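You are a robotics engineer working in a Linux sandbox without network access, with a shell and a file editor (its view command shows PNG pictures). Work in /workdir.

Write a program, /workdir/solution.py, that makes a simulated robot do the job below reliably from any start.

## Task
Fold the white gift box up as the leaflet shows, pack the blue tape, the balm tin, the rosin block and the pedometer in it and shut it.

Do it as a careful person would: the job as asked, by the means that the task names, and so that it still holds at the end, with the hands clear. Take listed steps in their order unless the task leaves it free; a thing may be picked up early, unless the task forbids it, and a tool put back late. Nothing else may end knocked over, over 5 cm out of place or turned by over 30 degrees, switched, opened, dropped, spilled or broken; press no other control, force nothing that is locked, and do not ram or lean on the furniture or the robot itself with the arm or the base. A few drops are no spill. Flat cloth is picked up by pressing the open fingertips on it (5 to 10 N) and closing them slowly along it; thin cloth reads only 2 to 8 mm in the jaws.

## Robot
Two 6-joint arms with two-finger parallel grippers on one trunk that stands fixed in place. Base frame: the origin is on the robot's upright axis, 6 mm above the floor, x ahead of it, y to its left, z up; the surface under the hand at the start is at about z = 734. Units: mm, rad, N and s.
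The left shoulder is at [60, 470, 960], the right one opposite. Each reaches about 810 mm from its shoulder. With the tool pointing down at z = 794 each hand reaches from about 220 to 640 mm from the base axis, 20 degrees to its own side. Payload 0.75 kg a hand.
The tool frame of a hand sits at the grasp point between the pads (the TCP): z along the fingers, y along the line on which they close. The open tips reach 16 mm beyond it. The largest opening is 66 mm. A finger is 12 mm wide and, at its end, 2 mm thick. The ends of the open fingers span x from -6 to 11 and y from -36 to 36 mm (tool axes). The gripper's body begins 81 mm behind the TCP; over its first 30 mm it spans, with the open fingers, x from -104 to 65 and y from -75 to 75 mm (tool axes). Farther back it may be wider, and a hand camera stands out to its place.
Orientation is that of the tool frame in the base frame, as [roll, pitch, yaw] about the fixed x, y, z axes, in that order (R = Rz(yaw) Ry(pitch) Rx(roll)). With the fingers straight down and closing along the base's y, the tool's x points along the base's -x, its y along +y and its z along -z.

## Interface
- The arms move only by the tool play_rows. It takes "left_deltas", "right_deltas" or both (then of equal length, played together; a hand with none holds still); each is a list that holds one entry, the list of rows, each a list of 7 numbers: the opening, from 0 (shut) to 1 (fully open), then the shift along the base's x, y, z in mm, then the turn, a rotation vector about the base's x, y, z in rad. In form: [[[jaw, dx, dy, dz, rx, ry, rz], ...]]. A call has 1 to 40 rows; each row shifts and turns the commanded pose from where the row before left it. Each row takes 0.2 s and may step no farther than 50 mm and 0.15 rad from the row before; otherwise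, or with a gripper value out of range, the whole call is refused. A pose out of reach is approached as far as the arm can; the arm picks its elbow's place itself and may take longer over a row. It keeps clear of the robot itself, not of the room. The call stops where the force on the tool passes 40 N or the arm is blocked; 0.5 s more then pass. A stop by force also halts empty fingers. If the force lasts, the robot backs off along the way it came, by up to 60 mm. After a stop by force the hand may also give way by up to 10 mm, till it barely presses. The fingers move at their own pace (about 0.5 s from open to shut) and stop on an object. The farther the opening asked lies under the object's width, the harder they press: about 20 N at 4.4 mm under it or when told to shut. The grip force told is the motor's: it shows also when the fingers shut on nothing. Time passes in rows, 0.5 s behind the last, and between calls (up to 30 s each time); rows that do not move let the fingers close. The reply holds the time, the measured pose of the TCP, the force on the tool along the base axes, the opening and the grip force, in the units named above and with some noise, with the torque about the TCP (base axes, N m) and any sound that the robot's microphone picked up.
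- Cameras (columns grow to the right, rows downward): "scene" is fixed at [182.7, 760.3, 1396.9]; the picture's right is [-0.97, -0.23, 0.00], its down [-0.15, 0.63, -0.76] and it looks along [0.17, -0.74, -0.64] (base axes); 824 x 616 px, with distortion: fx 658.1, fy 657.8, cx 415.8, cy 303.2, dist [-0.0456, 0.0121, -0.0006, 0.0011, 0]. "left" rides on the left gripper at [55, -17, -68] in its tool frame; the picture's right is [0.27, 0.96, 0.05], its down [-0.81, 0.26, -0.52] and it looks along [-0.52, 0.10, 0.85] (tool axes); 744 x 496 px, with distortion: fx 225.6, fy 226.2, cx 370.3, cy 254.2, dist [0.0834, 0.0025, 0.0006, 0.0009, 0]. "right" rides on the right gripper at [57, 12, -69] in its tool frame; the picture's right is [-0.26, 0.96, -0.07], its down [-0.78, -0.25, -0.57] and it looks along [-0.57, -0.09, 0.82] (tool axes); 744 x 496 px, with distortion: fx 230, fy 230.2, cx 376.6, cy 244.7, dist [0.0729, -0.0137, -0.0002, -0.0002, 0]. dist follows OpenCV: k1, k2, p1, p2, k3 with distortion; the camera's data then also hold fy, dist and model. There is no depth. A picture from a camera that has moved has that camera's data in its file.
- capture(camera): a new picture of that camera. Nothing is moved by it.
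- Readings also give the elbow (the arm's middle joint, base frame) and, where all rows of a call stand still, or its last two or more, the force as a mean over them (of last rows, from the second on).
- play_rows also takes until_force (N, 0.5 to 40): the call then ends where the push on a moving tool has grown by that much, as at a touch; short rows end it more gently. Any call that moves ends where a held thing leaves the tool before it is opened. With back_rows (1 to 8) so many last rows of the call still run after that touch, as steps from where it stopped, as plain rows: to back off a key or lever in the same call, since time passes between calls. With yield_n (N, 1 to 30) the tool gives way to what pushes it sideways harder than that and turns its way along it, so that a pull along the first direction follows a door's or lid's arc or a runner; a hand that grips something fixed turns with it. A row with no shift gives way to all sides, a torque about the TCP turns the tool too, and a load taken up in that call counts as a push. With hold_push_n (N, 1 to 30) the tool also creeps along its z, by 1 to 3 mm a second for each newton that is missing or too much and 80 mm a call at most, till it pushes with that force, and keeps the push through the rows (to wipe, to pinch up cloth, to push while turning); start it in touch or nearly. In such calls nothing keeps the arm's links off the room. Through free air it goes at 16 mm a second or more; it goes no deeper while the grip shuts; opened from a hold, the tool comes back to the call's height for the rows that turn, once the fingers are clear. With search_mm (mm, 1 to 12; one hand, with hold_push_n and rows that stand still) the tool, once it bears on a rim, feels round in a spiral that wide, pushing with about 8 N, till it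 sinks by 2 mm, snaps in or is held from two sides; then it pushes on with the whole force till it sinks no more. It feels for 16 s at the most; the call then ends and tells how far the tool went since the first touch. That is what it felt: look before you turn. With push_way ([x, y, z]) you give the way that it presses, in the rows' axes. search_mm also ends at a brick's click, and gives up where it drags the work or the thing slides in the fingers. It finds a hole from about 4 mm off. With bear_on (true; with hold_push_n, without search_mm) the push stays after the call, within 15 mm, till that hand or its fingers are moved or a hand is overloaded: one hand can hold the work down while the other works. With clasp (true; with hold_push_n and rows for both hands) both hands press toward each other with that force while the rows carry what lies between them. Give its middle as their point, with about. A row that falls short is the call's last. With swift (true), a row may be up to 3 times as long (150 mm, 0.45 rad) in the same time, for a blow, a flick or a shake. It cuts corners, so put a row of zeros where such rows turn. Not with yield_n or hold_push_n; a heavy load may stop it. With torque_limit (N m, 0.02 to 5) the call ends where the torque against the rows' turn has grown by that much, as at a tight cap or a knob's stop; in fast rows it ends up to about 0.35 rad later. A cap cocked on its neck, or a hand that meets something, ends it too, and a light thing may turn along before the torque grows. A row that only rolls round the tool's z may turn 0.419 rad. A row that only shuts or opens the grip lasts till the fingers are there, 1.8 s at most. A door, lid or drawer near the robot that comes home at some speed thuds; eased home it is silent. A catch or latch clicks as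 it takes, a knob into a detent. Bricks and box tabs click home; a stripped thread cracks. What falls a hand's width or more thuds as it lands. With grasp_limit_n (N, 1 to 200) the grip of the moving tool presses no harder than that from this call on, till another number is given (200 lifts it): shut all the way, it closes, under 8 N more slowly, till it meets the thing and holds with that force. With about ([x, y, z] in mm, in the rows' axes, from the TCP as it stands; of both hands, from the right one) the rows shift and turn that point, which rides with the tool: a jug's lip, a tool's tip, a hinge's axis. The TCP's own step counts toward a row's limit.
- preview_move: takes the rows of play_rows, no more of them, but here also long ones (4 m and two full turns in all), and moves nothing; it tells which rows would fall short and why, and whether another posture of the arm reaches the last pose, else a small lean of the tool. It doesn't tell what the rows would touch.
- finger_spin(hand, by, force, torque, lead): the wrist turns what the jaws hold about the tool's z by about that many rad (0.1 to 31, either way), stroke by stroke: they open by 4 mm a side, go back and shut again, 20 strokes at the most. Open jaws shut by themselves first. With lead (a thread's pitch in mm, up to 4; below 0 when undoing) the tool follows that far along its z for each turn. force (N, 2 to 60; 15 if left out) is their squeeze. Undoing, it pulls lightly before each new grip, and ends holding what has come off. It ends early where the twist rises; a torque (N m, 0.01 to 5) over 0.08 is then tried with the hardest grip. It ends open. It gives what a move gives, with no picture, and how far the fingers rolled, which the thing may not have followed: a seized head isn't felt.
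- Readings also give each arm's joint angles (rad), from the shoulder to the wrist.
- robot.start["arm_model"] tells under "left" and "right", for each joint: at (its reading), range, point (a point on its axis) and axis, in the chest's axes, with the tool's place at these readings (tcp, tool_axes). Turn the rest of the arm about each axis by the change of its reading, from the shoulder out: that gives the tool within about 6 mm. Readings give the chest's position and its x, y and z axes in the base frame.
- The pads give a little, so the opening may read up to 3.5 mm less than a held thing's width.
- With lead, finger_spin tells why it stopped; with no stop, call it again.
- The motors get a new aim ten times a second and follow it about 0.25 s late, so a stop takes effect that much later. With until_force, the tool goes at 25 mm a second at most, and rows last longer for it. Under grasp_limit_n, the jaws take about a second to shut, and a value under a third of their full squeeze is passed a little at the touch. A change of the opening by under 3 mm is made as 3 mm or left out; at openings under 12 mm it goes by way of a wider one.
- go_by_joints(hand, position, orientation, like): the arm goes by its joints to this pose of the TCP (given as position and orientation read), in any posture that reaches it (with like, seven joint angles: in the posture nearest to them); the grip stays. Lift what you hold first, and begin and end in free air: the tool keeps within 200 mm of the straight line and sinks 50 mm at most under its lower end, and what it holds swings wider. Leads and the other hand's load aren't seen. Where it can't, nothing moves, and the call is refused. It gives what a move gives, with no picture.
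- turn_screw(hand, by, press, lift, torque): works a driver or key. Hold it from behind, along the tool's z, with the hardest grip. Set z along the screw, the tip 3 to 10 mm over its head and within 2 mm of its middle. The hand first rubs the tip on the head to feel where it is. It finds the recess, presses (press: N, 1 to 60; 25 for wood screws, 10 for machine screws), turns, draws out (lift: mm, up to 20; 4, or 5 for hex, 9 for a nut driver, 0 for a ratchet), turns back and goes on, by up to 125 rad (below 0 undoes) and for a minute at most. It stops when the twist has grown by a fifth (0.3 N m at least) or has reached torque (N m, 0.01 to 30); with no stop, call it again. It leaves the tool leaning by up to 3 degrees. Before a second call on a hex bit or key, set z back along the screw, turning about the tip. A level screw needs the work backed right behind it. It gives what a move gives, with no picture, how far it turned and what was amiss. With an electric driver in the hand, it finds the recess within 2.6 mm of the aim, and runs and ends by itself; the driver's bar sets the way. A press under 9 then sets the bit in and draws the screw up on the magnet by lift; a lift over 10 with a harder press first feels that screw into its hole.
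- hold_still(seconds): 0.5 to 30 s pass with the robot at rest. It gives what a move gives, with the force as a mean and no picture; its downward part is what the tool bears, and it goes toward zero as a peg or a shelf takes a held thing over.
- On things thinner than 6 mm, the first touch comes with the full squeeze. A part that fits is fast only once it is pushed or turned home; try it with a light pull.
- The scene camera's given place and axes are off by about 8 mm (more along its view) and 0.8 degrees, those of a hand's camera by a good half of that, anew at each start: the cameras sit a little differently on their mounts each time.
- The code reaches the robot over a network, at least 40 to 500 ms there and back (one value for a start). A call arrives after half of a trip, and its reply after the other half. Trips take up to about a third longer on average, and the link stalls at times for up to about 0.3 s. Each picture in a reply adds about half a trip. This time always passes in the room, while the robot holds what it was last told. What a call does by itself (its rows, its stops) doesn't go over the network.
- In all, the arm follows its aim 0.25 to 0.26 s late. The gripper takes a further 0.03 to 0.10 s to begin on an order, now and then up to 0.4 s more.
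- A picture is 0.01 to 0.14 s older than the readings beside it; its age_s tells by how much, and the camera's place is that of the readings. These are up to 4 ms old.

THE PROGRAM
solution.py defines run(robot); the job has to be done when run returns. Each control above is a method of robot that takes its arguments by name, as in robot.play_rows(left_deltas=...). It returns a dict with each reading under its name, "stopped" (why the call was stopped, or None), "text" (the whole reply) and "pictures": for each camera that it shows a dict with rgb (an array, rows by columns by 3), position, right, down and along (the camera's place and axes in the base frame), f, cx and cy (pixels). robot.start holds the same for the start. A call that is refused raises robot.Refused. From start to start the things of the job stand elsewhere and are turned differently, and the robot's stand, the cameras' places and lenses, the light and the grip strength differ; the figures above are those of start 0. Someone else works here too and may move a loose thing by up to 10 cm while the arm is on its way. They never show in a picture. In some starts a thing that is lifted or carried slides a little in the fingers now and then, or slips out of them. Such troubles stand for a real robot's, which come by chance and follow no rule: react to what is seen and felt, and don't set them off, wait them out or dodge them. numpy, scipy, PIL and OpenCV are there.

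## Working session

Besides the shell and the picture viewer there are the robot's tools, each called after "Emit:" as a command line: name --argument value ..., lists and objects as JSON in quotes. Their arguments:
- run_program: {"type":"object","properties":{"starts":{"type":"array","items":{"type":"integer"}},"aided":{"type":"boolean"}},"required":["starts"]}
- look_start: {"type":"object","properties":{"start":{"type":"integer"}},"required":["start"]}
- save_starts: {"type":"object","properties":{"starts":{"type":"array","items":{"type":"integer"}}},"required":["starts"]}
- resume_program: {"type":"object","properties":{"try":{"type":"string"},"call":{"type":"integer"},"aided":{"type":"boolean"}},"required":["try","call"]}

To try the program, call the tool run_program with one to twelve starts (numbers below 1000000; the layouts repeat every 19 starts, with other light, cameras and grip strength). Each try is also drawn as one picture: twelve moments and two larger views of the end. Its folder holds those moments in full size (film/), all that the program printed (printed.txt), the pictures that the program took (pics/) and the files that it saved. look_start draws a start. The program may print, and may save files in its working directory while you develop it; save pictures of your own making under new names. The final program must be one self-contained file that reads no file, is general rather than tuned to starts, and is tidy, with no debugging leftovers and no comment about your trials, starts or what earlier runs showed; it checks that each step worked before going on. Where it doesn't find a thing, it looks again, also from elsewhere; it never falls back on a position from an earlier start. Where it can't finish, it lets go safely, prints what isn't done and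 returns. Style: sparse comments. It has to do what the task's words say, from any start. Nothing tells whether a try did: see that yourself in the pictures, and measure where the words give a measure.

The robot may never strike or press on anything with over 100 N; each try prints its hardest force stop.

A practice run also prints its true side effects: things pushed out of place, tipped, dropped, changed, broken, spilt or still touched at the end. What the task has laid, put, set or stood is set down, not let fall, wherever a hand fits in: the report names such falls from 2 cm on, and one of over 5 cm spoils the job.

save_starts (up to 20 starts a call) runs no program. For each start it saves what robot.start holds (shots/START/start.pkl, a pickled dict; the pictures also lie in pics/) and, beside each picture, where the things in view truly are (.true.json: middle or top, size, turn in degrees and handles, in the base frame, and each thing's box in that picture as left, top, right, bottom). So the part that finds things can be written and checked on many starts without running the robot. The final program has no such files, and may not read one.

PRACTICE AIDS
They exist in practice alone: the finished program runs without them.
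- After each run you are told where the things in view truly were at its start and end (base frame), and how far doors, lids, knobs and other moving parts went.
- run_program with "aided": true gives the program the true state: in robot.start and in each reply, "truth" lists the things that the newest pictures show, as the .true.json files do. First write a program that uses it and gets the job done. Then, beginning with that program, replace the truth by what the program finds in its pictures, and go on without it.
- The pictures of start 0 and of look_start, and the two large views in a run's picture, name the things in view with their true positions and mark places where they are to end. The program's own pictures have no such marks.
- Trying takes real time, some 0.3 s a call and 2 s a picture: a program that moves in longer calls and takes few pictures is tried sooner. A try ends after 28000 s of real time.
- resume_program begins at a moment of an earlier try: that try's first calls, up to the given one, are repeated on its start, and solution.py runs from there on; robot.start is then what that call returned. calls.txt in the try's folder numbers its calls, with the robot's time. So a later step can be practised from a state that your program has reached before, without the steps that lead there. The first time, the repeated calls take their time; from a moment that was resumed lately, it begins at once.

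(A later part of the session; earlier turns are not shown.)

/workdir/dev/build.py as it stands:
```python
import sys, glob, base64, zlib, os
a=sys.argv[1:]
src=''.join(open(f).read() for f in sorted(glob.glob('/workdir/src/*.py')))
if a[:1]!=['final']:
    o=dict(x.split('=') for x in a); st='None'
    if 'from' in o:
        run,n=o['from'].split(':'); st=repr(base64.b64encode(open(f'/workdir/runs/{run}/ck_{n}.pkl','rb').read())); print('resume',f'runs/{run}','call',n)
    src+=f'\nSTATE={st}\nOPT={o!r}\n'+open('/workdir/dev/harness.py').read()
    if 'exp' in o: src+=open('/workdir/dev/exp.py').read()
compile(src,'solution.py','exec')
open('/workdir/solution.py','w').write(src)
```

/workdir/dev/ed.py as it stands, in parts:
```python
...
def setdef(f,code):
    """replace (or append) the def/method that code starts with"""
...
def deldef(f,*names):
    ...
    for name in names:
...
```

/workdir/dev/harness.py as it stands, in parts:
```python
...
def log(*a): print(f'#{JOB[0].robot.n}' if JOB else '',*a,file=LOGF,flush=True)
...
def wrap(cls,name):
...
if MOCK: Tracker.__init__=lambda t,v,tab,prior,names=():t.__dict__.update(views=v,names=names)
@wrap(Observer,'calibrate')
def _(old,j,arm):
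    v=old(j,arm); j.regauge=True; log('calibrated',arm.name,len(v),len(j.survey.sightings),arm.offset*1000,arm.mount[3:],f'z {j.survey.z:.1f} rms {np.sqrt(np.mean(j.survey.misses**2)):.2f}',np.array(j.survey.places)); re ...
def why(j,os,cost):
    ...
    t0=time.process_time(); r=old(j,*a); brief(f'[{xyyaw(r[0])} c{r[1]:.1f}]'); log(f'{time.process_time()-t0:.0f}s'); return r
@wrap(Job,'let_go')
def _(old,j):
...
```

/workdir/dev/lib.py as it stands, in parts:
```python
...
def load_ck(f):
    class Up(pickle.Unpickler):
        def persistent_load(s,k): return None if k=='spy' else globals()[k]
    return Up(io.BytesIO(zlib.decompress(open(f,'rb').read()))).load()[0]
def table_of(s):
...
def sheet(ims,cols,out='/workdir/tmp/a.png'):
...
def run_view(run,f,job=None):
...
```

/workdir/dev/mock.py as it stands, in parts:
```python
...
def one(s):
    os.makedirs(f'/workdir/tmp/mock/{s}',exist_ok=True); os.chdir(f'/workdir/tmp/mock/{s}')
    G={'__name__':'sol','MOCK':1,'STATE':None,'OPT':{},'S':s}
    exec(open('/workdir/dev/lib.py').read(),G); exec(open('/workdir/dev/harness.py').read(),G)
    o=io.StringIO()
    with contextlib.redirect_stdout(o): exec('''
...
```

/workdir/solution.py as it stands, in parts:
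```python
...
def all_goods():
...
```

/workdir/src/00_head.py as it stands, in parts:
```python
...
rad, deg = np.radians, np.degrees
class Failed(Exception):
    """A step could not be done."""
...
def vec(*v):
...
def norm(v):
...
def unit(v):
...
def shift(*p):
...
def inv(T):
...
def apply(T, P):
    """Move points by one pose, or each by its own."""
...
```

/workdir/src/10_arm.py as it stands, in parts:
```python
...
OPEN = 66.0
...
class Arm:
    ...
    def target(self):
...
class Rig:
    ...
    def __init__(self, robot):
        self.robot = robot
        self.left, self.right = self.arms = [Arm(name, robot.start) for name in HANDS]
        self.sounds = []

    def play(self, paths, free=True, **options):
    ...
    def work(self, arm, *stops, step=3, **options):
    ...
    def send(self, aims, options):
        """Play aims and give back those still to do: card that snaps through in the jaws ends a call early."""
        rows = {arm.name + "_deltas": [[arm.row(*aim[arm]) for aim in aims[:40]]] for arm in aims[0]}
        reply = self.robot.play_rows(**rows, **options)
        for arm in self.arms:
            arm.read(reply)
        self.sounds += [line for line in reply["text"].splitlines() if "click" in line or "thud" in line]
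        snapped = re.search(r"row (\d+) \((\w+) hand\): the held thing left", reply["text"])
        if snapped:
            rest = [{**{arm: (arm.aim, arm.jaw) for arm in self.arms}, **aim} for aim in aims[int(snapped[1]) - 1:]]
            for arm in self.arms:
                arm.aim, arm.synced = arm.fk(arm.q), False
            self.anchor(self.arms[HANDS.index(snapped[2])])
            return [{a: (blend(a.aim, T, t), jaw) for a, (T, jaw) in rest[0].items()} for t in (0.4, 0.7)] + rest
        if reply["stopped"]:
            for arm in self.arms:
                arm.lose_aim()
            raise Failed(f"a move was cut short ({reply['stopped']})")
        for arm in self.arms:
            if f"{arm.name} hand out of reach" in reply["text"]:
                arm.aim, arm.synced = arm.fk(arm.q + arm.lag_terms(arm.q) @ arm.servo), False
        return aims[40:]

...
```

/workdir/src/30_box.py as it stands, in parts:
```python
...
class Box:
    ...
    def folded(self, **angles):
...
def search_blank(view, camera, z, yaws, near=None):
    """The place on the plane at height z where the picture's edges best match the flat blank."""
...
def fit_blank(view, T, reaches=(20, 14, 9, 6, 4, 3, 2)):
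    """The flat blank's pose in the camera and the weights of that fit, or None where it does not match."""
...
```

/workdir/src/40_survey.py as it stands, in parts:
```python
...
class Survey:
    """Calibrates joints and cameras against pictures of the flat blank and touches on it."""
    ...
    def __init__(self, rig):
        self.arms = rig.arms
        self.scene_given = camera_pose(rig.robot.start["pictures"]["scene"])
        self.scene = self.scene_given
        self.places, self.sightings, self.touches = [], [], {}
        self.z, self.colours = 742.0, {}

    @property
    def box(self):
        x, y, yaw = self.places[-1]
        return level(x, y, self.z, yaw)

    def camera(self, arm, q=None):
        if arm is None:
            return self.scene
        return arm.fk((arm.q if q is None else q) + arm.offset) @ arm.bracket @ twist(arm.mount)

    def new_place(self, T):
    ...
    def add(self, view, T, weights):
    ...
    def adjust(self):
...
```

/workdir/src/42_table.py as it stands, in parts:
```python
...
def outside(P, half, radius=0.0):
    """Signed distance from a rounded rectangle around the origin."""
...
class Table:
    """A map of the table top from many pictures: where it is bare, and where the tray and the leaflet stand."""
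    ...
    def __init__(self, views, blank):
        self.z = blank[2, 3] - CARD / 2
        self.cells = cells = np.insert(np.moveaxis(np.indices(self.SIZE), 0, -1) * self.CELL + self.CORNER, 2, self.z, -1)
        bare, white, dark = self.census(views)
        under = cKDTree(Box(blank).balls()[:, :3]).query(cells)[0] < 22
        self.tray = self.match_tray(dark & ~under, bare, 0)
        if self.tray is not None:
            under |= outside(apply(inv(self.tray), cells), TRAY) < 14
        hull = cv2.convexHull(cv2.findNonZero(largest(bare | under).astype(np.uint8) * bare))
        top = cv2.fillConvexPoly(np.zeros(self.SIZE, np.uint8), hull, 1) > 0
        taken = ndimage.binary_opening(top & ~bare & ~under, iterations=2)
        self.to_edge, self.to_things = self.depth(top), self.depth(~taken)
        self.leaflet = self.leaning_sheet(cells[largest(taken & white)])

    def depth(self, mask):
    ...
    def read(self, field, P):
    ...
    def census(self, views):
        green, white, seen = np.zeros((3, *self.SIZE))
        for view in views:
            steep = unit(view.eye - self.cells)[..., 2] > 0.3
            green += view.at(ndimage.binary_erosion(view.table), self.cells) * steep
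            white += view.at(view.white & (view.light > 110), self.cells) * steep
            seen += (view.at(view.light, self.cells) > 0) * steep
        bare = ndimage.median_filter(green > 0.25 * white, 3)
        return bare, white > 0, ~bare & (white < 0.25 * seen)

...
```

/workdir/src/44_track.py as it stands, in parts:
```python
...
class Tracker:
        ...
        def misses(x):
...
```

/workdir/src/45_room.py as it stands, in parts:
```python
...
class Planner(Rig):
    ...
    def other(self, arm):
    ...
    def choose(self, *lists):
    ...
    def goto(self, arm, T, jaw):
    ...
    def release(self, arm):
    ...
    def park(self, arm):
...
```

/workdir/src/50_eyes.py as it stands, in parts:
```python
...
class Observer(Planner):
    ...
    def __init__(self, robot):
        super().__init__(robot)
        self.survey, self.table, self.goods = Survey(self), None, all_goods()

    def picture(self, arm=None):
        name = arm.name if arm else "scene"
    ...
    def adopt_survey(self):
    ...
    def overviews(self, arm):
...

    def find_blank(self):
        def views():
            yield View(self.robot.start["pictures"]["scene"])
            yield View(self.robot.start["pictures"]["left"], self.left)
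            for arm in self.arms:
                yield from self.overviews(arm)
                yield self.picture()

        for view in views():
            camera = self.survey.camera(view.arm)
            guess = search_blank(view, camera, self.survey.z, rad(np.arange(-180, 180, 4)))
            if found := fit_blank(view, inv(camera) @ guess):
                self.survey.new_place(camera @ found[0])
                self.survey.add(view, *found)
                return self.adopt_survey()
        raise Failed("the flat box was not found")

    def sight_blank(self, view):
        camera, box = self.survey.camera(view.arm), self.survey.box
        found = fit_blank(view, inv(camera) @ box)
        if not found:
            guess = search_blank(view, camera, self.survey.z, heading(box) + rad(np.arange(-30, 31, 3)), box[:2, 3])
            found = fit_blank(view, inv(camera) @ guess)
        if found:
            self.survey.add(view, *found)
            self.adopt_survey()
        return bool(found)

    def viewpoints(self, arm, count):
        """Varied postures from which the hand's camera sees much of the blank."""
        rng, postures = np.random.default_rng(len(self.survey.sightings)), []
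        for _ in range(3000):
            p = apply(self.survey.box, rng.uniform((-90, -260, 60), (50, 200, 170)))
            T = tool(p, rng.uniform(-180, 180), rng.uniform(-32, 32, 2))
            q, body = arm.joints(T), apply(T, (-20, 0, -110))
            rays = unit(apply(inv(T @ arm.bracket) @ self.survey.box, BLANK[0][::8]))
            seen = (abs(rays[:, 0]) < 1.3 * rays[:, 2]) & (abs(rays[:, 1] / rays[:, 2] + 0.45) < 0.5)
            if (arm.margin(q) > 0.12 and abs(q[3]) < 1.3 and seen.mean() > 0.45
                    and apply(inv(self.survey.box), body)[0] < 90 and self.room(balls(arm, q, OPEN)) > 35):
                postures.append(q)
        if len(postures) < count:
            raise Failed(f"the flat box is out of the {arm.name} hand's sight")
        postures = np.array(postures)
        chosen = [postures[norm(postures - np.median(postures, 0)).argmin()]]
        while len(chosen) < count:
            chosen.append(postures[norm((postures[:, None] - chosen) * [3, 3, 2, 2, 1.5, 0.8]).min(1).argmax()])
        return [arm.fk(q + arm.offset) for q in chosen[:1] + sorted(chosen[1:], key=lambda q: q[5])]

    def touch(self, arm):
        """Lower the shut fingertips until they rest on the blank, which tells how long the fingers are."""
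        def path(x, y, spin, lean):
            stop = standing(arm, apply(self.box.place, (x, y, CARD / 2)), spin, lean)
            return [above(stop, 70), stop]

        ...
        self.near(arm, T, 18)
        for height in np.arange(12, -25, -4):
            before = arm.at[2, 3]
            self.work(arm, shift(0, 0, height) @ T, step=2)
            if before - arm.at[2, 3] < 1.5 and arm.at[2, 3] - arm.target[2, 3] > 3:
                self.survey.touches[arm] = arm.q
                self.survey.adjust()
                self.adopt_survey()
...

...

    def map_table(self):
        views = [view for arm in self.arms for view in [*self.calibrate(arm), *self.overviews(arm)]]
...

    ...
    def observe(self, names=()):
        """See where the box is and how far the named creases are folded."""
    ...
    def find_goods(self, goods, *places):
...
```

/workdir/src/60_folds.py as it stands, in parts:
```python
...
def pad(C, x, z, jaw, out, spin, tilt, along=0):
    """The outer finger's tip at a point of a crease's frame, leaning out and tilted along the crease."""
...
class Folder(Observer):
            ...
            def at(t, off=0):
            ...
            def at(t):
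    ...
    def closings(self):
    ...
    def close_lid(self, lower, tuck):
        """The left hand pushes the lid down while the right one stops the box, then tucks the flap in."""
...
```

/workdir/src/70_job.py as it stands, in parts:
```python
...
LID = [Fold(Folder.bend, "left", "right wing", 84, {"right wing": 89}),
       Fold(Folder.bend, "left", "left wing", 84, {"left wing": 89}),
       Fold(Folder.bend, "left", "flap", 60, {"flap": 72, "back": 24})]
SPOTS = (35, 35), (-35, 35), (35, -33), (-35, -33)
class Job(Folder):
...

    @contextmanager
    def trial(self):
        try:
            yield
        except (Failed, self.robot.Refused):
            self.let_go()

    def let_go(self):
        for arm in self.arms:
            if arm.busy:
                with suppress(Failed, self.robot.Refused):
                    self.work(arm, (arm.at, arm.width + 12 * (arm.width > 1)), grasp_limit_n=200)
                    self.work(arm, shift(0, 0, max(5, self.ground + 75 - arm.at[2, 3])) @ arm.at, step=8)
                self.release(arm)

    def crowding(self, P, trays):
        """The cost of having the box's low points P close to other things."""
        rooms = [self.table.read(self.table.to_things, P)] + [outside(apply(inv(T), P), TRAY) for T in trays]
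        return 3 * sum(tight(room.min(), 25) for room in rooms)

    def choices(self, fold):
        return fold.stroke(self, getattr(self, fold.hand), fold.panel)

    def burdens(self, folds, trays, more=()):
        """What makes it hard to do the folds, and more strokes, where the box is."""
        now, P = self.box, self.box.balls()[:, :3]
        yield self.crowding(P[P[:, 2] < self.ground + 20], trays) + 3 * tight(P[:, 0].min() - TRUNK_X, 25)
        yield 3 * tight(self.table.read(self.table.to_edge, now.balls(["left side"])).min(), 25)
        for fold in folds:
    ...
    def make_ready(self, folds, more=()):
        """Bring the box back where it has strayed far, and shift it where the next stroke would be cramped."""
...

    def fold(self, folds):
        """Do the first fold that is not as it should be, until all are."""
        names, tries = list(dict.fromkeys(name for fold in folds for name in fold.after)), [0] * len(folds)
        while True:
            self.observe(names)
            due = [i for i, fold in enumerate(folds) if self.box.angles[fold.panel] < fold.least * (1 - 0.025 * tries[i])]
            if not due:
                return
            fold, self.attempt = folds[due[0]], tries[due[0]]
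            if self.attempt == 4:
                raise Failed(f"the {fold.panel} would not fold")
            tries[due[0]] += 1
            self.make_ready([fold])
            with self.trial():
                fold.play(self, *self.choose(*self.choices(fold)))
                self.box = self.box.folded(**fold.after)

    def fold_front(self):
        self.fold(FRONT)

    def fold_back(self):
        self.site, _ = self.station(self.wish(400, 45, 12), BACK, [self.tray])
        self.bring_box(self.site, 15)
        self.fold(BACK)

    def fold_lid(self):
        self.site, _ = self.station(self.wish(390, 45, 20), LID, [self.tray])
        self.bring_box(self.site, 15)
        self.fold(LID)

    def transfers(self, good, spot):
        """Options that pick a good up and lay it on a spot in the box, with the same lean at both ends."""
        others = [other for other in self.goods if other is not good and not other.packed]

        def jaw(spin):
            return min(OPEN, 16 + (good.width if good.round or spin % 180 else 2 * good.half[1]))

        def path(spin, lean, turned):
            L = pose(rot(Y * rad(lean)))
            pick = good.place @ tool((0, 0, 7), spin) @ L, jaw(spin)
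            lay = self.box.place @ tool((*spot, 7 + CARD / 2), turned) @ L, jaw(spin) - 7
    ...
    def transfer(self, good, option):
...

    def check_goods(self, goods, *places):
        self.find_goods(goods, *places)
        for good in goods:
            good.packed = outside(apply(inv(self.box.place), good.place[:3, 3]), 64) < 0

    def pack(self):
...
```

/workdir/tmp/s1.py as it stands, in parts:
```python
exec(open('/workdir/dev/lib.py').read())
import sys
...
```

View /workdir/tmp/a.png

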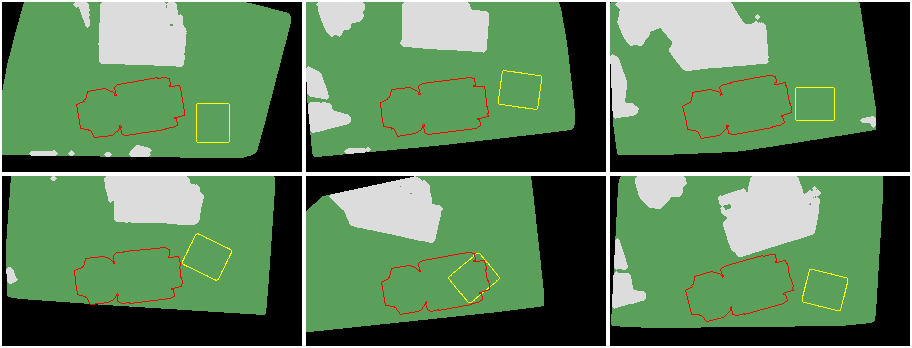

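```bash
cd /workdir && dev/p <<'E'
sub('src/42_table.py','''        self.to_edge, self.to_things = self.depth(top), self.depth(~taken)''','''        self.to_edge, self.to_things = self.depth(ndimage.binary_erosion(top)) + self.CELL, self.depth(~taken)''')
sub('dev/lib.py','''    return Up(io.BytesIO(zlib.decompress(open(f,'rb').read()))).load()[0]''','''    j=Up(io.BytesIO(zlib.decompress(open(f,'rb').read()))).load()[0]; t=j.table; t.to_edge=t.depth(ndimage.binary_erosion(t.to_edge>0))+5; return j''')
E
python3 tmp/s1.py 062_start0:574 flap; python3 dev/trk.py see 3 062_start0 061_start0 061_start13 061_start14 061_start18 061_start5 061_start6
```

```text
prior Ls=90 Rs=90 Lf=90 Rf=90 Lb=88 Rb=97 F=89 T=92 I=87 B=24 lid=8 Lw=89 Rw=89 flap=72 
est Ls=90 Rs=90 Lf=90 Rf=90 Lb=87 Rb=97 F=89 T=92 I=87 B=28 lid=8 Lw=90 Rw=89 
true Ls=90 Rs=90 Lf=90 Rf=90 Lb=87 Rb=97 F=89 T=92 I=87 B=28 lid=11 Lw=89 Rw=88 flap=73
[-12  -6   0   6  12  18  24  30  36  42  48  54  60  66  72  78  84  90  96 102 108]
[ -390  -202  -121   -42     0   -80  -177  -369  -538  -739  -908 -1032 -1098 -1116 -1054 -1030 -1031 -1031 -1031 -1029 -1029]
[-310 -310 -310 -310 -310 -310 -309 -310 -310 -310 -310 -309 -309 -304  -49    0 -247 -275 -287 -292 -296]
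[ -400  -355  -250  -416  -528  -633  -676  -682  -667  -629  -544  -438  -272   -45     0  -124  -267  -594  -955 -1345 -1724]
[-287 -287 -287 -287 -287 -287 -287 -287 -287 -287 -287 -268 -274 -227   -3    0 -241 -269 -264 -256 -249]
0 574 [ 1.7 -0.6  0.5] flap73-72 648 716
0 691 [ 1.4 -0.6  0.5] Rb89+7 flap53+37 629 723
0 716 [ 1.8 -0.2  0.2] flap53+37 619 712
0 741 [ 1.6 -0.9  0.5] flap53+37 609 718
0 170 [ 0.5 -0.6  0.1] Ls5+9 502 575
0 233 [ 1.3 -1.1  0.2] Lb-22+23 628 763
0 254 [ 1.  -1.3  0.1] Rb-12+12 633 733
0 718 [ 1.9 -0.8  0.3] B88-33 flap59+31 616 701
0 723 [ 1.9 -0.9  0.3] B88-35 Lw89-7 Rw88-54 flap59+27 654 691
0 728 [ 1.8 -1.   0.3] B88-36 Lw89-7 Rw88-54 flap59+27 657 704
0 754 [ 1.8 -1.8  0.4] B88-61 lid58-11 flap73+12 740 844
061_start0 759 LOST (np.int64(320), np.int64(693))
0 785 [ 1.6 -1.5  0.4] B88-60 lid57-12 flap73+12 733 838
13 185 [-0.1  0.4  0. ] Ls0+30 434 468
13 207 [-0.3  0.1  0. ] Ls10+13 425 462
13 228 [-0.6  0.4  0.1] Ls21+6 432 472
13 250 [-0.1  0.2  0. ] Lb-17+18 437 470
13 270 [-0.4  0.6  0.1] Rb-9+9 391 443
13 493 [-0.2  0.5  0.1] flap-10+9 394 419
14 178 [-0.2  0.   0.1] Lf0-7 410 438
14 204 [-0.2  0.6  0.1] Ls8+7 403 424
18 134 [-0.2 -0.5  0. ] Ls0+9 411 441
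18 138 [-0.2 -0.5  0. ] Ls0+8 411 440
18 142 [-0.2 -0.4  0. ] Ls0+9 408 440
5 182 [ 0.4 -1.   0. ] Ls0+26 446 494
5 203 [ 0.5 -0.9  0.2] Ls8+9 421 470
5 227 [ 0.6 -0.7  0. ] Ls19+37 444 487
5 248 [ 0.9 -1.2  0.1] Lb-23+24 487 544
5 268 [ 0.5 -0.8  0.2] Rb-10+10 412 469
5 399 [-0.5 -1.  -0.1] Lf90-8 464 491
5 510 [ 1.1 -0.8  0.1] flap-8+7 395 421
5 583 [ 0.8 -0.9  0.4] flap-18-6 402 423
061_start5 737 LOST (np.int64(197), np.int64(367))
061_start5 742 LOST (np.int64(12), np.int64(200))
061_start5 747 LOST (np.int64(5), np.int64(175))
061_start5 752 LOST (np.int64(9), np.int64(165))
5 778 [ 1.1 -0.3  0.1] B88-72 flap72+18 460 501
061_start5 783 LOST (np.int64(17), np.int64(199))
5 810 [ 1.  -0.7  0.2] B88-71 flap72+18 467 508
6 167 [2.1 0.5 0.2] Ls0+21 460 515
6 189 [2.1 0.6 0.4] Ls10+9 431 491
6 231 [2.4 0.4 0.4] Lb-24+24 492 543
6 251 [2.6 0.4 0.3] Rb-13+14 480 540
061_start6 335 LOST (np.int64(354), np.int64(554))
6 361 [2.7 0.8 0.4] Rf90-8 517 565
6 430 [3.2 1.6 0.3] B-3+7 435 482
6 448 [3.1 0.5 0.4] B-4+7 426 464
6 508 [3.  1.2 0.3]  457 493
157 mean [ 0.9 -0.3  0.2  1.1] sd [1.  0.9 0.1 0.4]
```

```bash
cd /workdir && cat > tmp/s3.py <<'E'
exec(open('/workdir/dev/lib.py').read())
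import sys
ims=[]
for run in sys.argv[1:]:
    j=load_ck(sorted(glob.glob(f'/workdir/runs/{run}/ck_*'))[0]); t=j.table
    fs=[f for f in sorted(glob.glob(f'/workdir/runs/{run}/pics/*.png')) if 'scene' not in f and '/000' not in f][:16]
    vs=[run_view(run,f,j) for f in fs]
    g,w,s=np.zeros((3,*t.SIZE))
    for view in vs:
        steep = unit(view.eye - t.cells)[..., 2] > 0.3
        g += view.at(ndimage.binary_erosion(view.table), t.cells) * steep
        w += view.at(view.white & (view.light > 110), t.cells) * steep
        s += (view.at(view.light, t.cells) > 0) * steep
    ims.append(np.pad(np.uint8(np.clip(np.dstack([(s-g-w)*25,g*40,w*80]),0,255))[::-1,::-1],((2,2),(2,2),(0,0)),constant_values=255))
sheet([cv2.resize(i,None,fx=1.6,fy=1.6) for i in ims],3)
E
python3 tmp/s3.py 061_start0 061_start13 061_start14 061_start18 061_start5 061_start6
```

```text
(no output)
```

View /workdir/tmp/a.png

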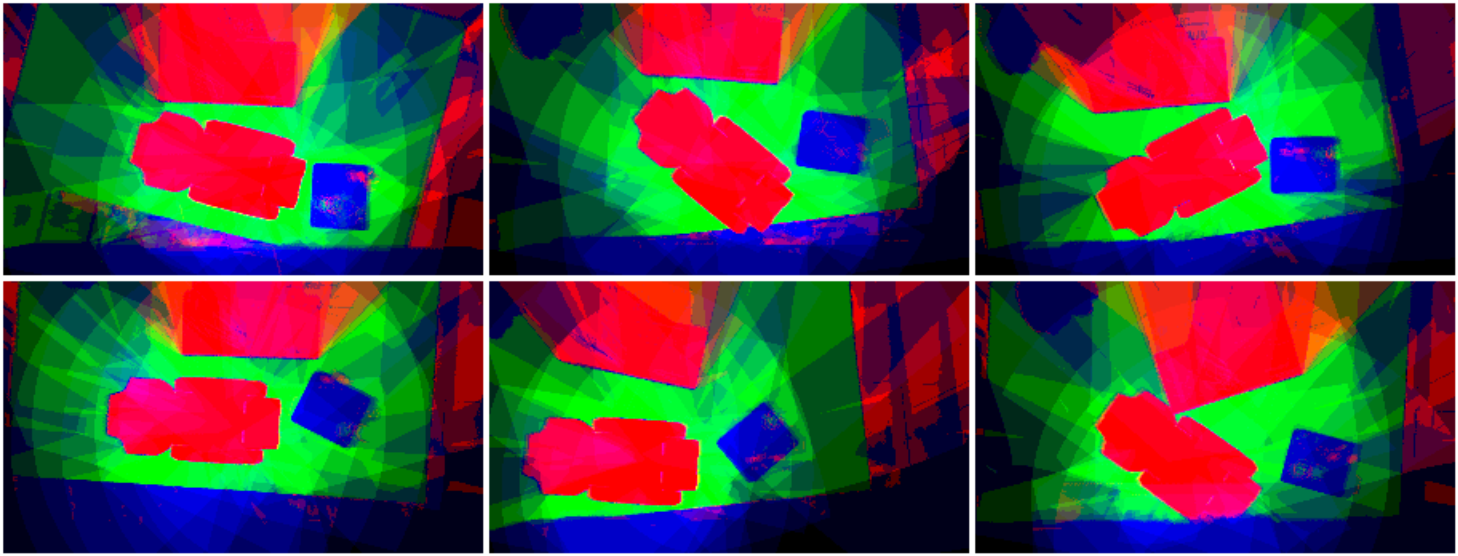

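```bash
cd /workdir && sed -i 's/ndimage.binary_erosion(view.table), t.cells/ndimage.binary_erosion(view.table \& (view.light > 0.65*np.median(view.light[view.table]))), t.cells/; s/g\*40/(g>0)*100+g*20/' tmp/s3.py && python3 tmp/s3.py 061_start0 061_start13 061_start14 061_start18 061_start5 061_start6
```

```text
(no output)
```

View /workdir/tmp/a.png

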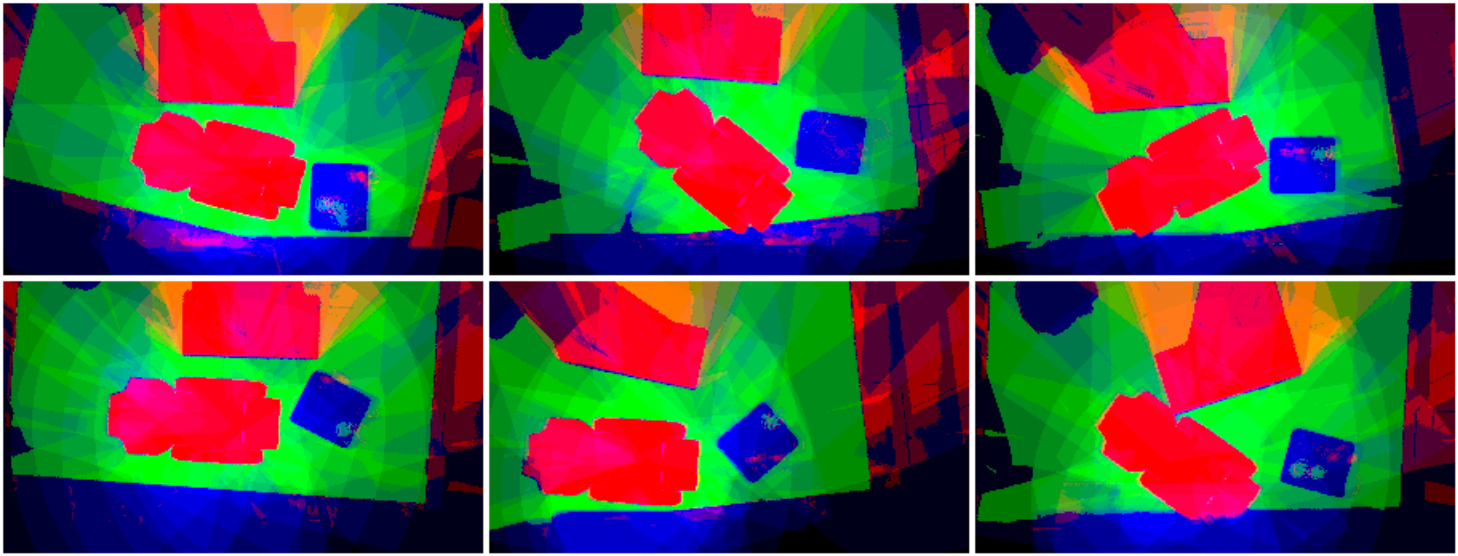

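```bash
cd /workdir && grep -h calibrated runs/061_*/log.txt | sed 's/.*calibrated//; s/\[.*z /z /' | cut -c1-40 | tr '\n' ';'; cat > tmp/s4.py <<'E'
exec(open('/workdir/dev/lib.py').read())
for run in '061_start0 061_start13 061_start14 061_start18 061_start5 061_start6'.split():
    j=load_ck(sorted(glob.glob(f'/workdir/runs/{run}/ck_*'))[0]); s=j.survey; S=list(s.sightings); pl=list(s.places); o=[]
    keep=[(a.offset.copy(),a.mount.copy()) for a in j.arms]
    def worst(): return np.sort(norm(s.misses[:6*len(s.sightings)].reshape(-1,6)))[-2:]
    o.append(worst())
    for k,d in ((99,(0,0,0)),(4,(20,0,0)),(7,(20,0,0)),(7,(0,20,0)),(7,(14,14,0)),(7,(14,-14,0)),(7,(40,-40,0)),(12,(0,20,0))):
        for a,(x,y) in zip(j.arms,keep): a.offset,a.mount=x.copy(),y.copy()
        s.places=pl[:1]; s.sightings=[(a,q,i,shift(*np.multiply(d,n>=k))@T,W) for n,(a,q,i,T,W) in enumerate(S) if i==0]; s.adjust(); s.adjust(); o.append(worst())
    print(run,*o)
E
python3 tmp/s4.py
```

```text
 left 6 7 z 733.1 rms 0.63 [[389.2  54.8; right 6 13 z 733.5 rms 0.58 [[385.6  51; left 6 19 z 733.8 rms 0.57 [[385.2  52.; right 6 25 z 733.3 rms 0.61 [[385.2  52; left 6 7 z 744.0 rms 0.27 [[368.1  40.4; right 6 13 z 743.2 rms 0.47 [[370.   41; left 6 19 z 743.2 rms 0.43 [[370.   41.; right 6 25 z 743.8 rms 0.52 [[370.1  42; left 6 7 z 733.9 rms 0.47 [[404.   84. ; right 6 12 z 734.9 rms 0.61 [[404.6  84; left 6 18 z 734.7 rms 0.59 [[404.6  85.; right 6 24 z 734.6 rms 0.72 [[405.4  84; left 6 7 z 745.2 rms 0.37 [[471.8 126.5; right 6 13 z 745.0 rms 0.39 [[471.  125; left 6 19 z 745.1 rms 0.36 [[471.  125.; right 6 25 z 744.8 rms 0.38 [[470.9 125; left 6 7 z 751.2 rms 0.66 [[343.5 336.3; right 6 13 z 751.0 rms 3.96 [[343.  335; left 6 19 z 751.0 rms 3.33 [[343.1 335.; right 6 25 z 750.3 rms 0.71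 [[343.2 335; left 6 6 z 735.8 rms 0.34 [[304.  100.6; right 6 12 z 735.8 rms 0.36 [[307.  102; left 6 18 z 735.7 rms 0.39 [[306.8 102.; right 6 24 z 735.6 rms 0.45 [[306.7 102;061_start0 [2.5 2.5] [2.1 2.2] [16.1 18.6] [2.7 3. ] [12.1 13.3] [5.5 6.5] [ 9.7 11.4] [37.1 42.2] [ 2.6 29.1]
061_start13 [2.3 2.7] [1.7 2.3] [13.  13.7] [6.1 7.7] [ 8.4 14.7] [2.  2.1] [ 9.6 12.4] [46.5 60.7] [ 2.4 28.9]
061_start14 [2.3 2.9] [2.  2.1] [18.2 20.2] [3.1 7.3] [11.6 12. ] [10.7 13.3] [2.8 3.2] [17.  17.3] [2.  2.1]
061_start18 [1.7 1.9] [1.6 1.7] [24.5 31.8] [1.6 1.7] [ 9.6 11.1] [5.7 6.4] [3.5 8.2] [17.  31.8] [ 1.9 35.2]
061_start5 [2.5 3. ] [2.  2.8] [24.  24.5] [2.  2.7] [ 8.7 16.9] [7.  9.9] [8.3 9.5] [27.5 35.9] [ 2.8 27.6]
061_start6 [1.8 2.2] [1.1 1.4] [14.6 16.5] [ 6.1 23.6] [13.6 35.9] [ 2.1 33.5] [12.9 27.4] [40.  60.6] [1.1 1.4]
```

```bash
cd /workdir && head -24 runs/061_start5/log.txt | cut -c1-200; sed -n 48,66p runs/061_start5/calls.txt | cut -c1-150
```

```text
#0 ######## find_blank
#0 ######## map_table
#15 ===== touch cost 0.00 | l j2 0.38 room 89 [0,0,0,(0,0)]
#24 calibrated left 6 7 [-6.7 -6.5  6.8 20.  -0.8  8. ] [3.4 0.  7.3] z 751.2 rms 0.66 [[343.5 336.3  -0.1]]
#40 ===== touch cost 0.50 | r j1 0.07 room 15 [-40,-160,0,(35,0)]
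#47 calibrated right 6 13 [-12.1   2.9  -0.7  21.1  30.4  21.5] [2.  2.7 6.5] z 751.0 rms 3.96 [[343.  335.1  -0.1]]
#51 ######## make_room
#51 >> [382,80,14 c57.2]
#51 13s
#51 >> [382,80,11 c1.9]
#51 13s
#53 tray 405,-40,40 405,-39,754,40
#55     rosin block 413,10,-3 415,11,763,-3,0
#55     balm tin 458,-78,-0 461,-76,763,-35,0
#55     blue tape False 385,-99,763,88,0
#55     pedometer False 341,-38,762,-78,0
#57     blue tape 382,-101,0 385,-99,763,88,0
#57     pedometer 338,-38,-78 341,-38,762,-78,0
#57 ===== pinches cost 0.00 | r j1 0.18 room 81 [180,0]
#59         r(5,-309,12.8)e(-1,2,2)w22F(-0,-1,-1)6
#60         r(3,-314,8.2)e(-2,-2,-3)w22F(1,1,1)22
#61         r(7,-311,10.1)e(1,1,-1)w22F(-1,-0,1)15
#62         r(6,-312,10.2)e(1,-0,-1)w22F(-1,-1,1)28
#63         r(6,-312,5.0)e(1,-0,2)w22F(-0,0,-1)5
48 101.0 s play_rows
49 101.1 s capture
50 104.7 s play_rows
51 104.8 s capture
52 134.7 s play_rows
53 134.8 s capture
54 136.4 s play_rows
55 136.5 s capture
56 142.4 s play_rows
57 142.4 s capture
58 148.2 s play_rows
59 149.8 s play_rows
60 151.0 s play_rows
61 152.1 s play_rows
62 153.3 s play_rows
63 154.7 s play_rows
64 156.3 s play_rows
65 164.9 s play_rows
66 165.7 s play_rows
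```

```bash
cd /workdir && dev/p <<'E'
sub('src/42_table.py','''            green += view.at(ndimage.binary_erosion(view.table), self.cells) * steep''','''            lit = view.light > 0.65 * np.median(view.light[view.table])
            green += view.at(ndimage.binary_erosion(view.table & lit), self.cells) * steep''')
sub('src/40_survey.py','''        self.places, self.sightings, self.touches = [], [], {}
        self.z, self.colours = 742.0, {}
''','''        self.z, self.colours = 742.0, {}
        self.forget()

    def forget(self):
        self.places, self.sightings, self.touches = [], [], {}

    @property
    def sound(self):
        """Whether the touches and all sightings but one agree."""
        seen, felt = np.split(self.misses, [6 * len(self.sightings)])
        return (norm(seen.reshape(-1, 6)) > 6).sum() < 2 and abs(felt).max() < 4
''')
setdef('src/50_eyes.py','''
    def find_blank(self):
        def views():
            yield self.picture()
            yield self.picture(self.left)
            for arm in self.arms:
                yield from self.overviews(arm)
                yield self.picture()

        self.survey.forget()
        for view in views():
            camera = self.survey.camera(view.arm)
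            guess = search_blank(view, camera, self.survey.z, rad(np.arange(-180, 180, 4)))
            if found := fit_blank(view, inv(camera) @ guess):
                self.survey.new_place(camera @ found[0])
                self.survey.add(view, *found)
                return self.adopt_survey()
        raise Failed("the flat box was not found")

    def calibrate(self, arm):
        views, seen = [], 0
        self.park(self.other(arm))
        while seen < 5:
            if len(views) > 15:
                raise Failed(f"the {arm.name} hand's camera does not find the flat box")
            for T in self.viewpoints(arm, 6):
                self.goto(arm, T, OPEN)
                views.append(self.picture(arm))
                seen += self.sight_blank(views[-1])
        self.touch(arm)
        return views

    def map_table(self):
        views = self.calibrate_arms() + [view for arm in self.arms for view in self.overviews(arm)]
        self.table = Table(map(self.survey.calibrated, views), self.box.place)
        self.things, self.tray = self.table.leaflet, self.table.tray
        if self.tray is None:
            raise Failed("the tray was not found")
''')
sub('src/50_eyes.py','''    def map_table(self):''','''    def calibrate_arms(self):
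        """Start afresh if the sightings disagree, as they do when the blank is moved meanwhile."""
        for _ in range(3):
            with self.trial():
                views = self.calibrate(self.left) + self.calibrate(self.right)
                self.park(self.right)
                self.goto(self.left, self.viewpoints(self.left, 1)[0], OPEN)
                for arm in (None, self.left):
                    self.sight_blank(self.picture(arm))
                if self.survey.sound:
                    return views
            self.find_blank()
        raise Failed("the cameras and joints could not be calibrated")

    def map_table(self):''',
'''        for height in np.arange(12, -25, -4):
            before = arm.at[2, 3]
            self.work(arm, shift(0, 0, height) @ T, step=2)
            if before - arm.at[2, 3] < 1.5 and arm.at[2, 3] - arm.target[2, 3] > 3:
                self.survey.touches[arm] = arm.q
''','''        reached = [np.inf, arm.at[2, 3]]
        for height in np.arange(12, -29, -4):
            q = arm.q
            self.work(arm, shift(0, 0, height) @ T, step=2)
            reached.append(arm.at[2, 3])
            if reached[-3] - reached[-1] < 2.5:
                self.survey.touches[arm] = q
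''')
deldef('src/70_job.py','let_go')
sub('src/70_job.py','''    @contextmanager
    def trial(self):
        try:
            yield
        except (Failed, self.robot.Refused):
            self.let_go()

''','',
'''        for arm in self.arms:
            self.park(self.other(arm))
            self.calibrate(arm)
''','''        self.calibrate_arms()
''')
s=open('/workdir/src/45_room.py').read().rstrip('\n')+'''

    def let_go(self):
        """Set down what a hand carries, and lift both hands clear."""
        for arm in self.arms:
            if arm.busy:
                if arm.jaw == 0 and arm.width > 15:
                    with suppress(Failed, self.robot.Refused):
                        self.work(arm, shift(0, 0, self.ground + 11 - arm.at[2, 3]) @ arm.at)
                with suppress(Failed, self.robot.Refused):
                    self.work(arm, (arm.at, arm.width + 12 * (arm.width > 1)), grasp_limit_n=200)
                    self.work(arm, shift(0, 0, max(5, self.ground + 75 - arm.at[2, 3])) @ arm.at, step=8)
                self.release(arm)

    @contextmanager
    def trial(self):
        try:
            yield
        except (Failed, self.robot.Refused):
            self.let_go()
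'''
open('/workdir/src/45_room.py','w').write(s)
setdef('src/70_job.py','''
    def fold(self, folds):
        """Do the first fold that is not as it should be, until all are."""
        def due(i):
            missed = any(tries[k] >= max(tries[i], 1) for k in range(i + 1, len(folds)) if folds[k].panel == folds[i].panel)
            return self.box.angles[folds[i].panel] < max(folds[i].least * (1 - 0.025 * tries[i]), 25 * missed)

        names, tries = list(dict.fromkeys(name for fold in folds for name in fold.after)), [0] * len(folds)
        while True:
            self.observe(names)
            if (i := next(filter(due, range(len(folds))), None)) is None:
                return
            fold, self.attempt = folds[i], tries[i]
            if self.attempt == 4:
                raise Failed(f"the {fold.panel} would not fold")
            tries[i] += 1
            self.make_ready([fold])
            with self.trial():
                fold.play(self, *self.choose(*self.choices(fold)))
                self.box = self.box.folded(**fold.after)

    def pack(self):
        self.find_goods(self.goods, self.tray)
        for good in self.goods:
            for _ in range(4):
                spot = self.free_spot()
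                self.observe(("back", "lid"))
                self.make_ready([], [partial(self.transfers, good, spot)])
                self.find_goods([other for other in self.goods if not other.packed], self.tray, self.box.place)
                with self.trial():
                    self.transfer(good, *self.choose(*self.transfers(good, spot)))
                self.check_packed(good)
                if good.packed:
                    break
            else:
                raise Failed(f"the {good.name} could not be laid in the box")

    def shut(self):
        for tries in range(5):
            self.observe(("back", "lid", "flap"))
            if self.box.angles["back"] + self.box.angles["lid"] > 176:
                return
            if tries == 4:
                raise Failed("the lid would not stay shut")
            if tries:
                self.fold(LID[:2])
            self.make_ready([], [self.closings])
            with self.trial():
                self.close_lid(*self.choose(*self.closings()))
                self.box = self.box.folded(back=88, lid=93, flap=87)
''')
sub('src/70_job.py','''    def check_goods(self, goods, *places):
        self.find_goods(goods, *places)
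        for good in goods:
            good.packed = outside(apply(inv(self.box.place), good.place[:3, 3]), 64) < 0
''','''    def check_packed(self, good):
        self.find_goods([good], self.box.place, self.tray)
        spot = apply(inv(self.box.place), good.place[:3, 3])[:2]
        good.packed = tuple(spot) if outside(spot, 64) < 0 else None

    def free_spot(self):
        taken = [good.packed for good in self.goods if good.packed]
        return max(SPOTS, key=lambda spot: min([55, *(abs(vec(*spot) - other).max() for other in taken)]))
''')
sub('src/10_arm.py','''        self.sounds = []
''','','''        self.sounds += [line for line in reply["text"].splitlines() if "click" in line or "thud" in line]
''','')
sub('dev/harness.py',"@wrap(Job,'let_go')","@wrap(Planner,'let_go')")
E
cat dev/mock.py
```

```text
"""dry run of the planning on a kinematic robot: mock.py START... (layouts from truth; table maps from tmp/tables/S.pkl if there)"""
import os; os.environ['OMP_NUM_THREADS']=os.environ['OPENBLAS_NUM_THREADS']='1'
import pickle, numpy as np, sys, io, contextlib, glob, multiprocessing as mp, zlib
def one(s):
    os.makedirs(f'/workdir/tmp/mock/{s}',exist_ok=True); os.chdir(f'/workdir/tmp/mock/{s}')
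    G={'__name__':'sol','MOCK':1,'STATE':None,'OPT':{},'S':s}
    exec(open('/workdir/dev/lib.py').read(),G); exec(open('/workdir/dev/harness.py').read(),G)
    o=io.StringIO()
    with contextlib.redirect_stdout(o): exec('''
tr=truth(S%19); at=lambda n,z:level(*tr[n]['centre'][:2],z,rad(tr[n]['yaw'])); z=tr['white gift box']['centre'][2]
class Robot:
    Refused=RuntimeError; start=start(S%19)
    def rep(s,**k):
        r=dict(s.start)
        for a in JOB[0].arms:
            T=a.fk(a.goal)@shift(0,0,-16); r[a.name+'_position']=T[:3,3].tolist(); r[a.name+'_orientation']=Rotation.from_matrix(T[:3,:3]).as_euler('xyz').tolist(); r[a.name+'_width']=max(a.jaw,2,HELD[0]*(a.name=='right'))
        return r
    play_rows=go_by_joints=capture=hold_still=rep
HELD=[0]
def find_blank(j): j.survey.new_place(at('white gift box',z)); j.survey.z=z; j.survey.misses=np.zeros(1); j.adopt_survey()
def map_table(j):
    for a in j.arms: j.calibrate(a); list(j.overviews(a))
    j.table=table_of(S); j.things,j.tray=j.table.leaflet,j.table.tray
    for g in j.goods: g.on=inv(j.tray)@at(g.name,z+2.5)
def find_goods(j,goods,*places):
    next(j.views_of(places[0]))
    for g in goods:
        if g.on is not None: g.place=j.tray@g.on
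@wrap(Job,'transfer')
def _(old,j,g,o):
    HELD[0]=g.width; old(j,g,o); HELD[0]=0; g.on=None; g.place=shift(*o.stops[2][0][:2,3],z)
Observer.find_blank,Observer.map_table,Observer.find_goods=find_blank,map_table,find_goods
Observer.look=Observer.picture=Observer.touch=lambda *a:1; Observer.sight_blank=lambda *a:1; Observer.find_tray=lambda j:next(j.views_of(j.tray)); Good.find=lambda g,*a:g.place
run(Robot())''',G)
    return f'{s}: {o.getvalue().strip()} calls {G["JOB"][0].robot.n}'
with mp.Pool(2,maxtasksperchild=1) as p:
    for r in p.imap(one,map(int,sys.argv[1:])): print(r,flush=True)
```

```bash
cd /workdir && dev/p <<'E'
sub('src/50_eyes.py','def calibrate(self, arm):','def survey_from(self, arm, count):',
'''                views = self.calibrate(self.left) + self.calibrate(self.right)
                self.park(self.right)
                self.goto(self.left, self.viewpoints(self.left, 1)[0], OPEN)
                for arm in (None, self.left):
                    self.sight_blank(self.picture(arm))
''','''                views = self.survey_from(self.left, 5) + self.survey_from(self.right, 6)
                self.touch(self.right)
                views += self.survey_from(self.left, 2)
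                self.touch(self.left)
''',
'''        rng, postures = np.random.default_rng(len(self.survey.sightings)), []
''','''        rng, postures = self.rng, []
''',
'''        self.survey, self.table, self.goods = Survey(self), None, all_goods()
''','''        self.survey, self.table, self.goods = Survey(self), None, all_goods()
        self.rng = np.random.default_rng(0)
''')
setdef('src/50_eyes.py','''
    def survey_from(self, arm, count):
        views = []
        self.park(self.other(arm))
        for _ in range(3):
            for T in self.viewpoints(arm, count):
                self.goto(arm, T, OPEN)
                if self.sight_blank(view := self.picture(arm)):
                    views.append(view)
                if len(views) == count:
                    return views
        raise Failed(f"the {arm.name} hand's camera does not find the flat box")
''')
sub('dev/harness.py','''@wrap(Observer,'calibrate')
def _(old,j,arm):
    v=old(j,arm); j.regauge=True; log('calibrated',arm.name,len(v),len(j.survey.sightings),''','''@wrap(Observer,'touch')
def _(old,j,arm):
    v=old(j,arm); j.regauge=True; log('calibrated',arm.name,j.survey.sound,abs(j.survey.misses).max().round(1),len(j.survey.sightings),''')
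sub('dev/mock.py','''    for a in j.arms: j.calibrate(a); list(j.overviews(a))''','''    j.calibrate_arms()
    for a in j.arms: list(j.overviews(a))''','HELD=[0]','HELD=[0]; Survey.sound=True')
E
time python3 dev/mock.py 1 9 && python3 dev/build.py
```

```text
1: FAIL #24 map_table:16>table_of:39>calibrated:18>views:13 FileNotFoundError(2, 'No such file or directory') calls 24
9: FAIL #25 map_table:16>table_of:39>calibrated:18>views:13 FileNotFoundError(2, 'No such file or directory') calls 25
real	0m2.204s
user	0m3.663s
sys	0m0.114s
```

```bash
cd /workdir && time python3 dev/mock.py 0 15 && python3 dev/build.py
```

```text
0: [382,80,11 c2.4] [382,80,11 c2.4] holds start start fold fold fold fold start roll [430,35,9 c3.1] pinch fold fold [440,35,12 c2.1] raise(2.1) [420,45,29 c0.8] pinch bend bend bend trans trans trans trans [450,45,20 c0.7] pinch closi DONE calls 420
15: [372,150,8 c40.6] [402,90,8 c5.0] pinch holds(7.4) holds [412,120,8 c0.6] holds start start fold fold fold [382,120,8 c0.8] holds fold start [402,100,17 c1.2] holds roll [430,45,9 c3.0] pinch fold fold [430,45,12 c2.0] raise(2.1) [390,15,20 c0.7] pinch bend bend bend trans trans trans trans closi push pinch DONE calls 473
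real	0m52.345s
user	1m36.403s
sys	0m0.358s
```

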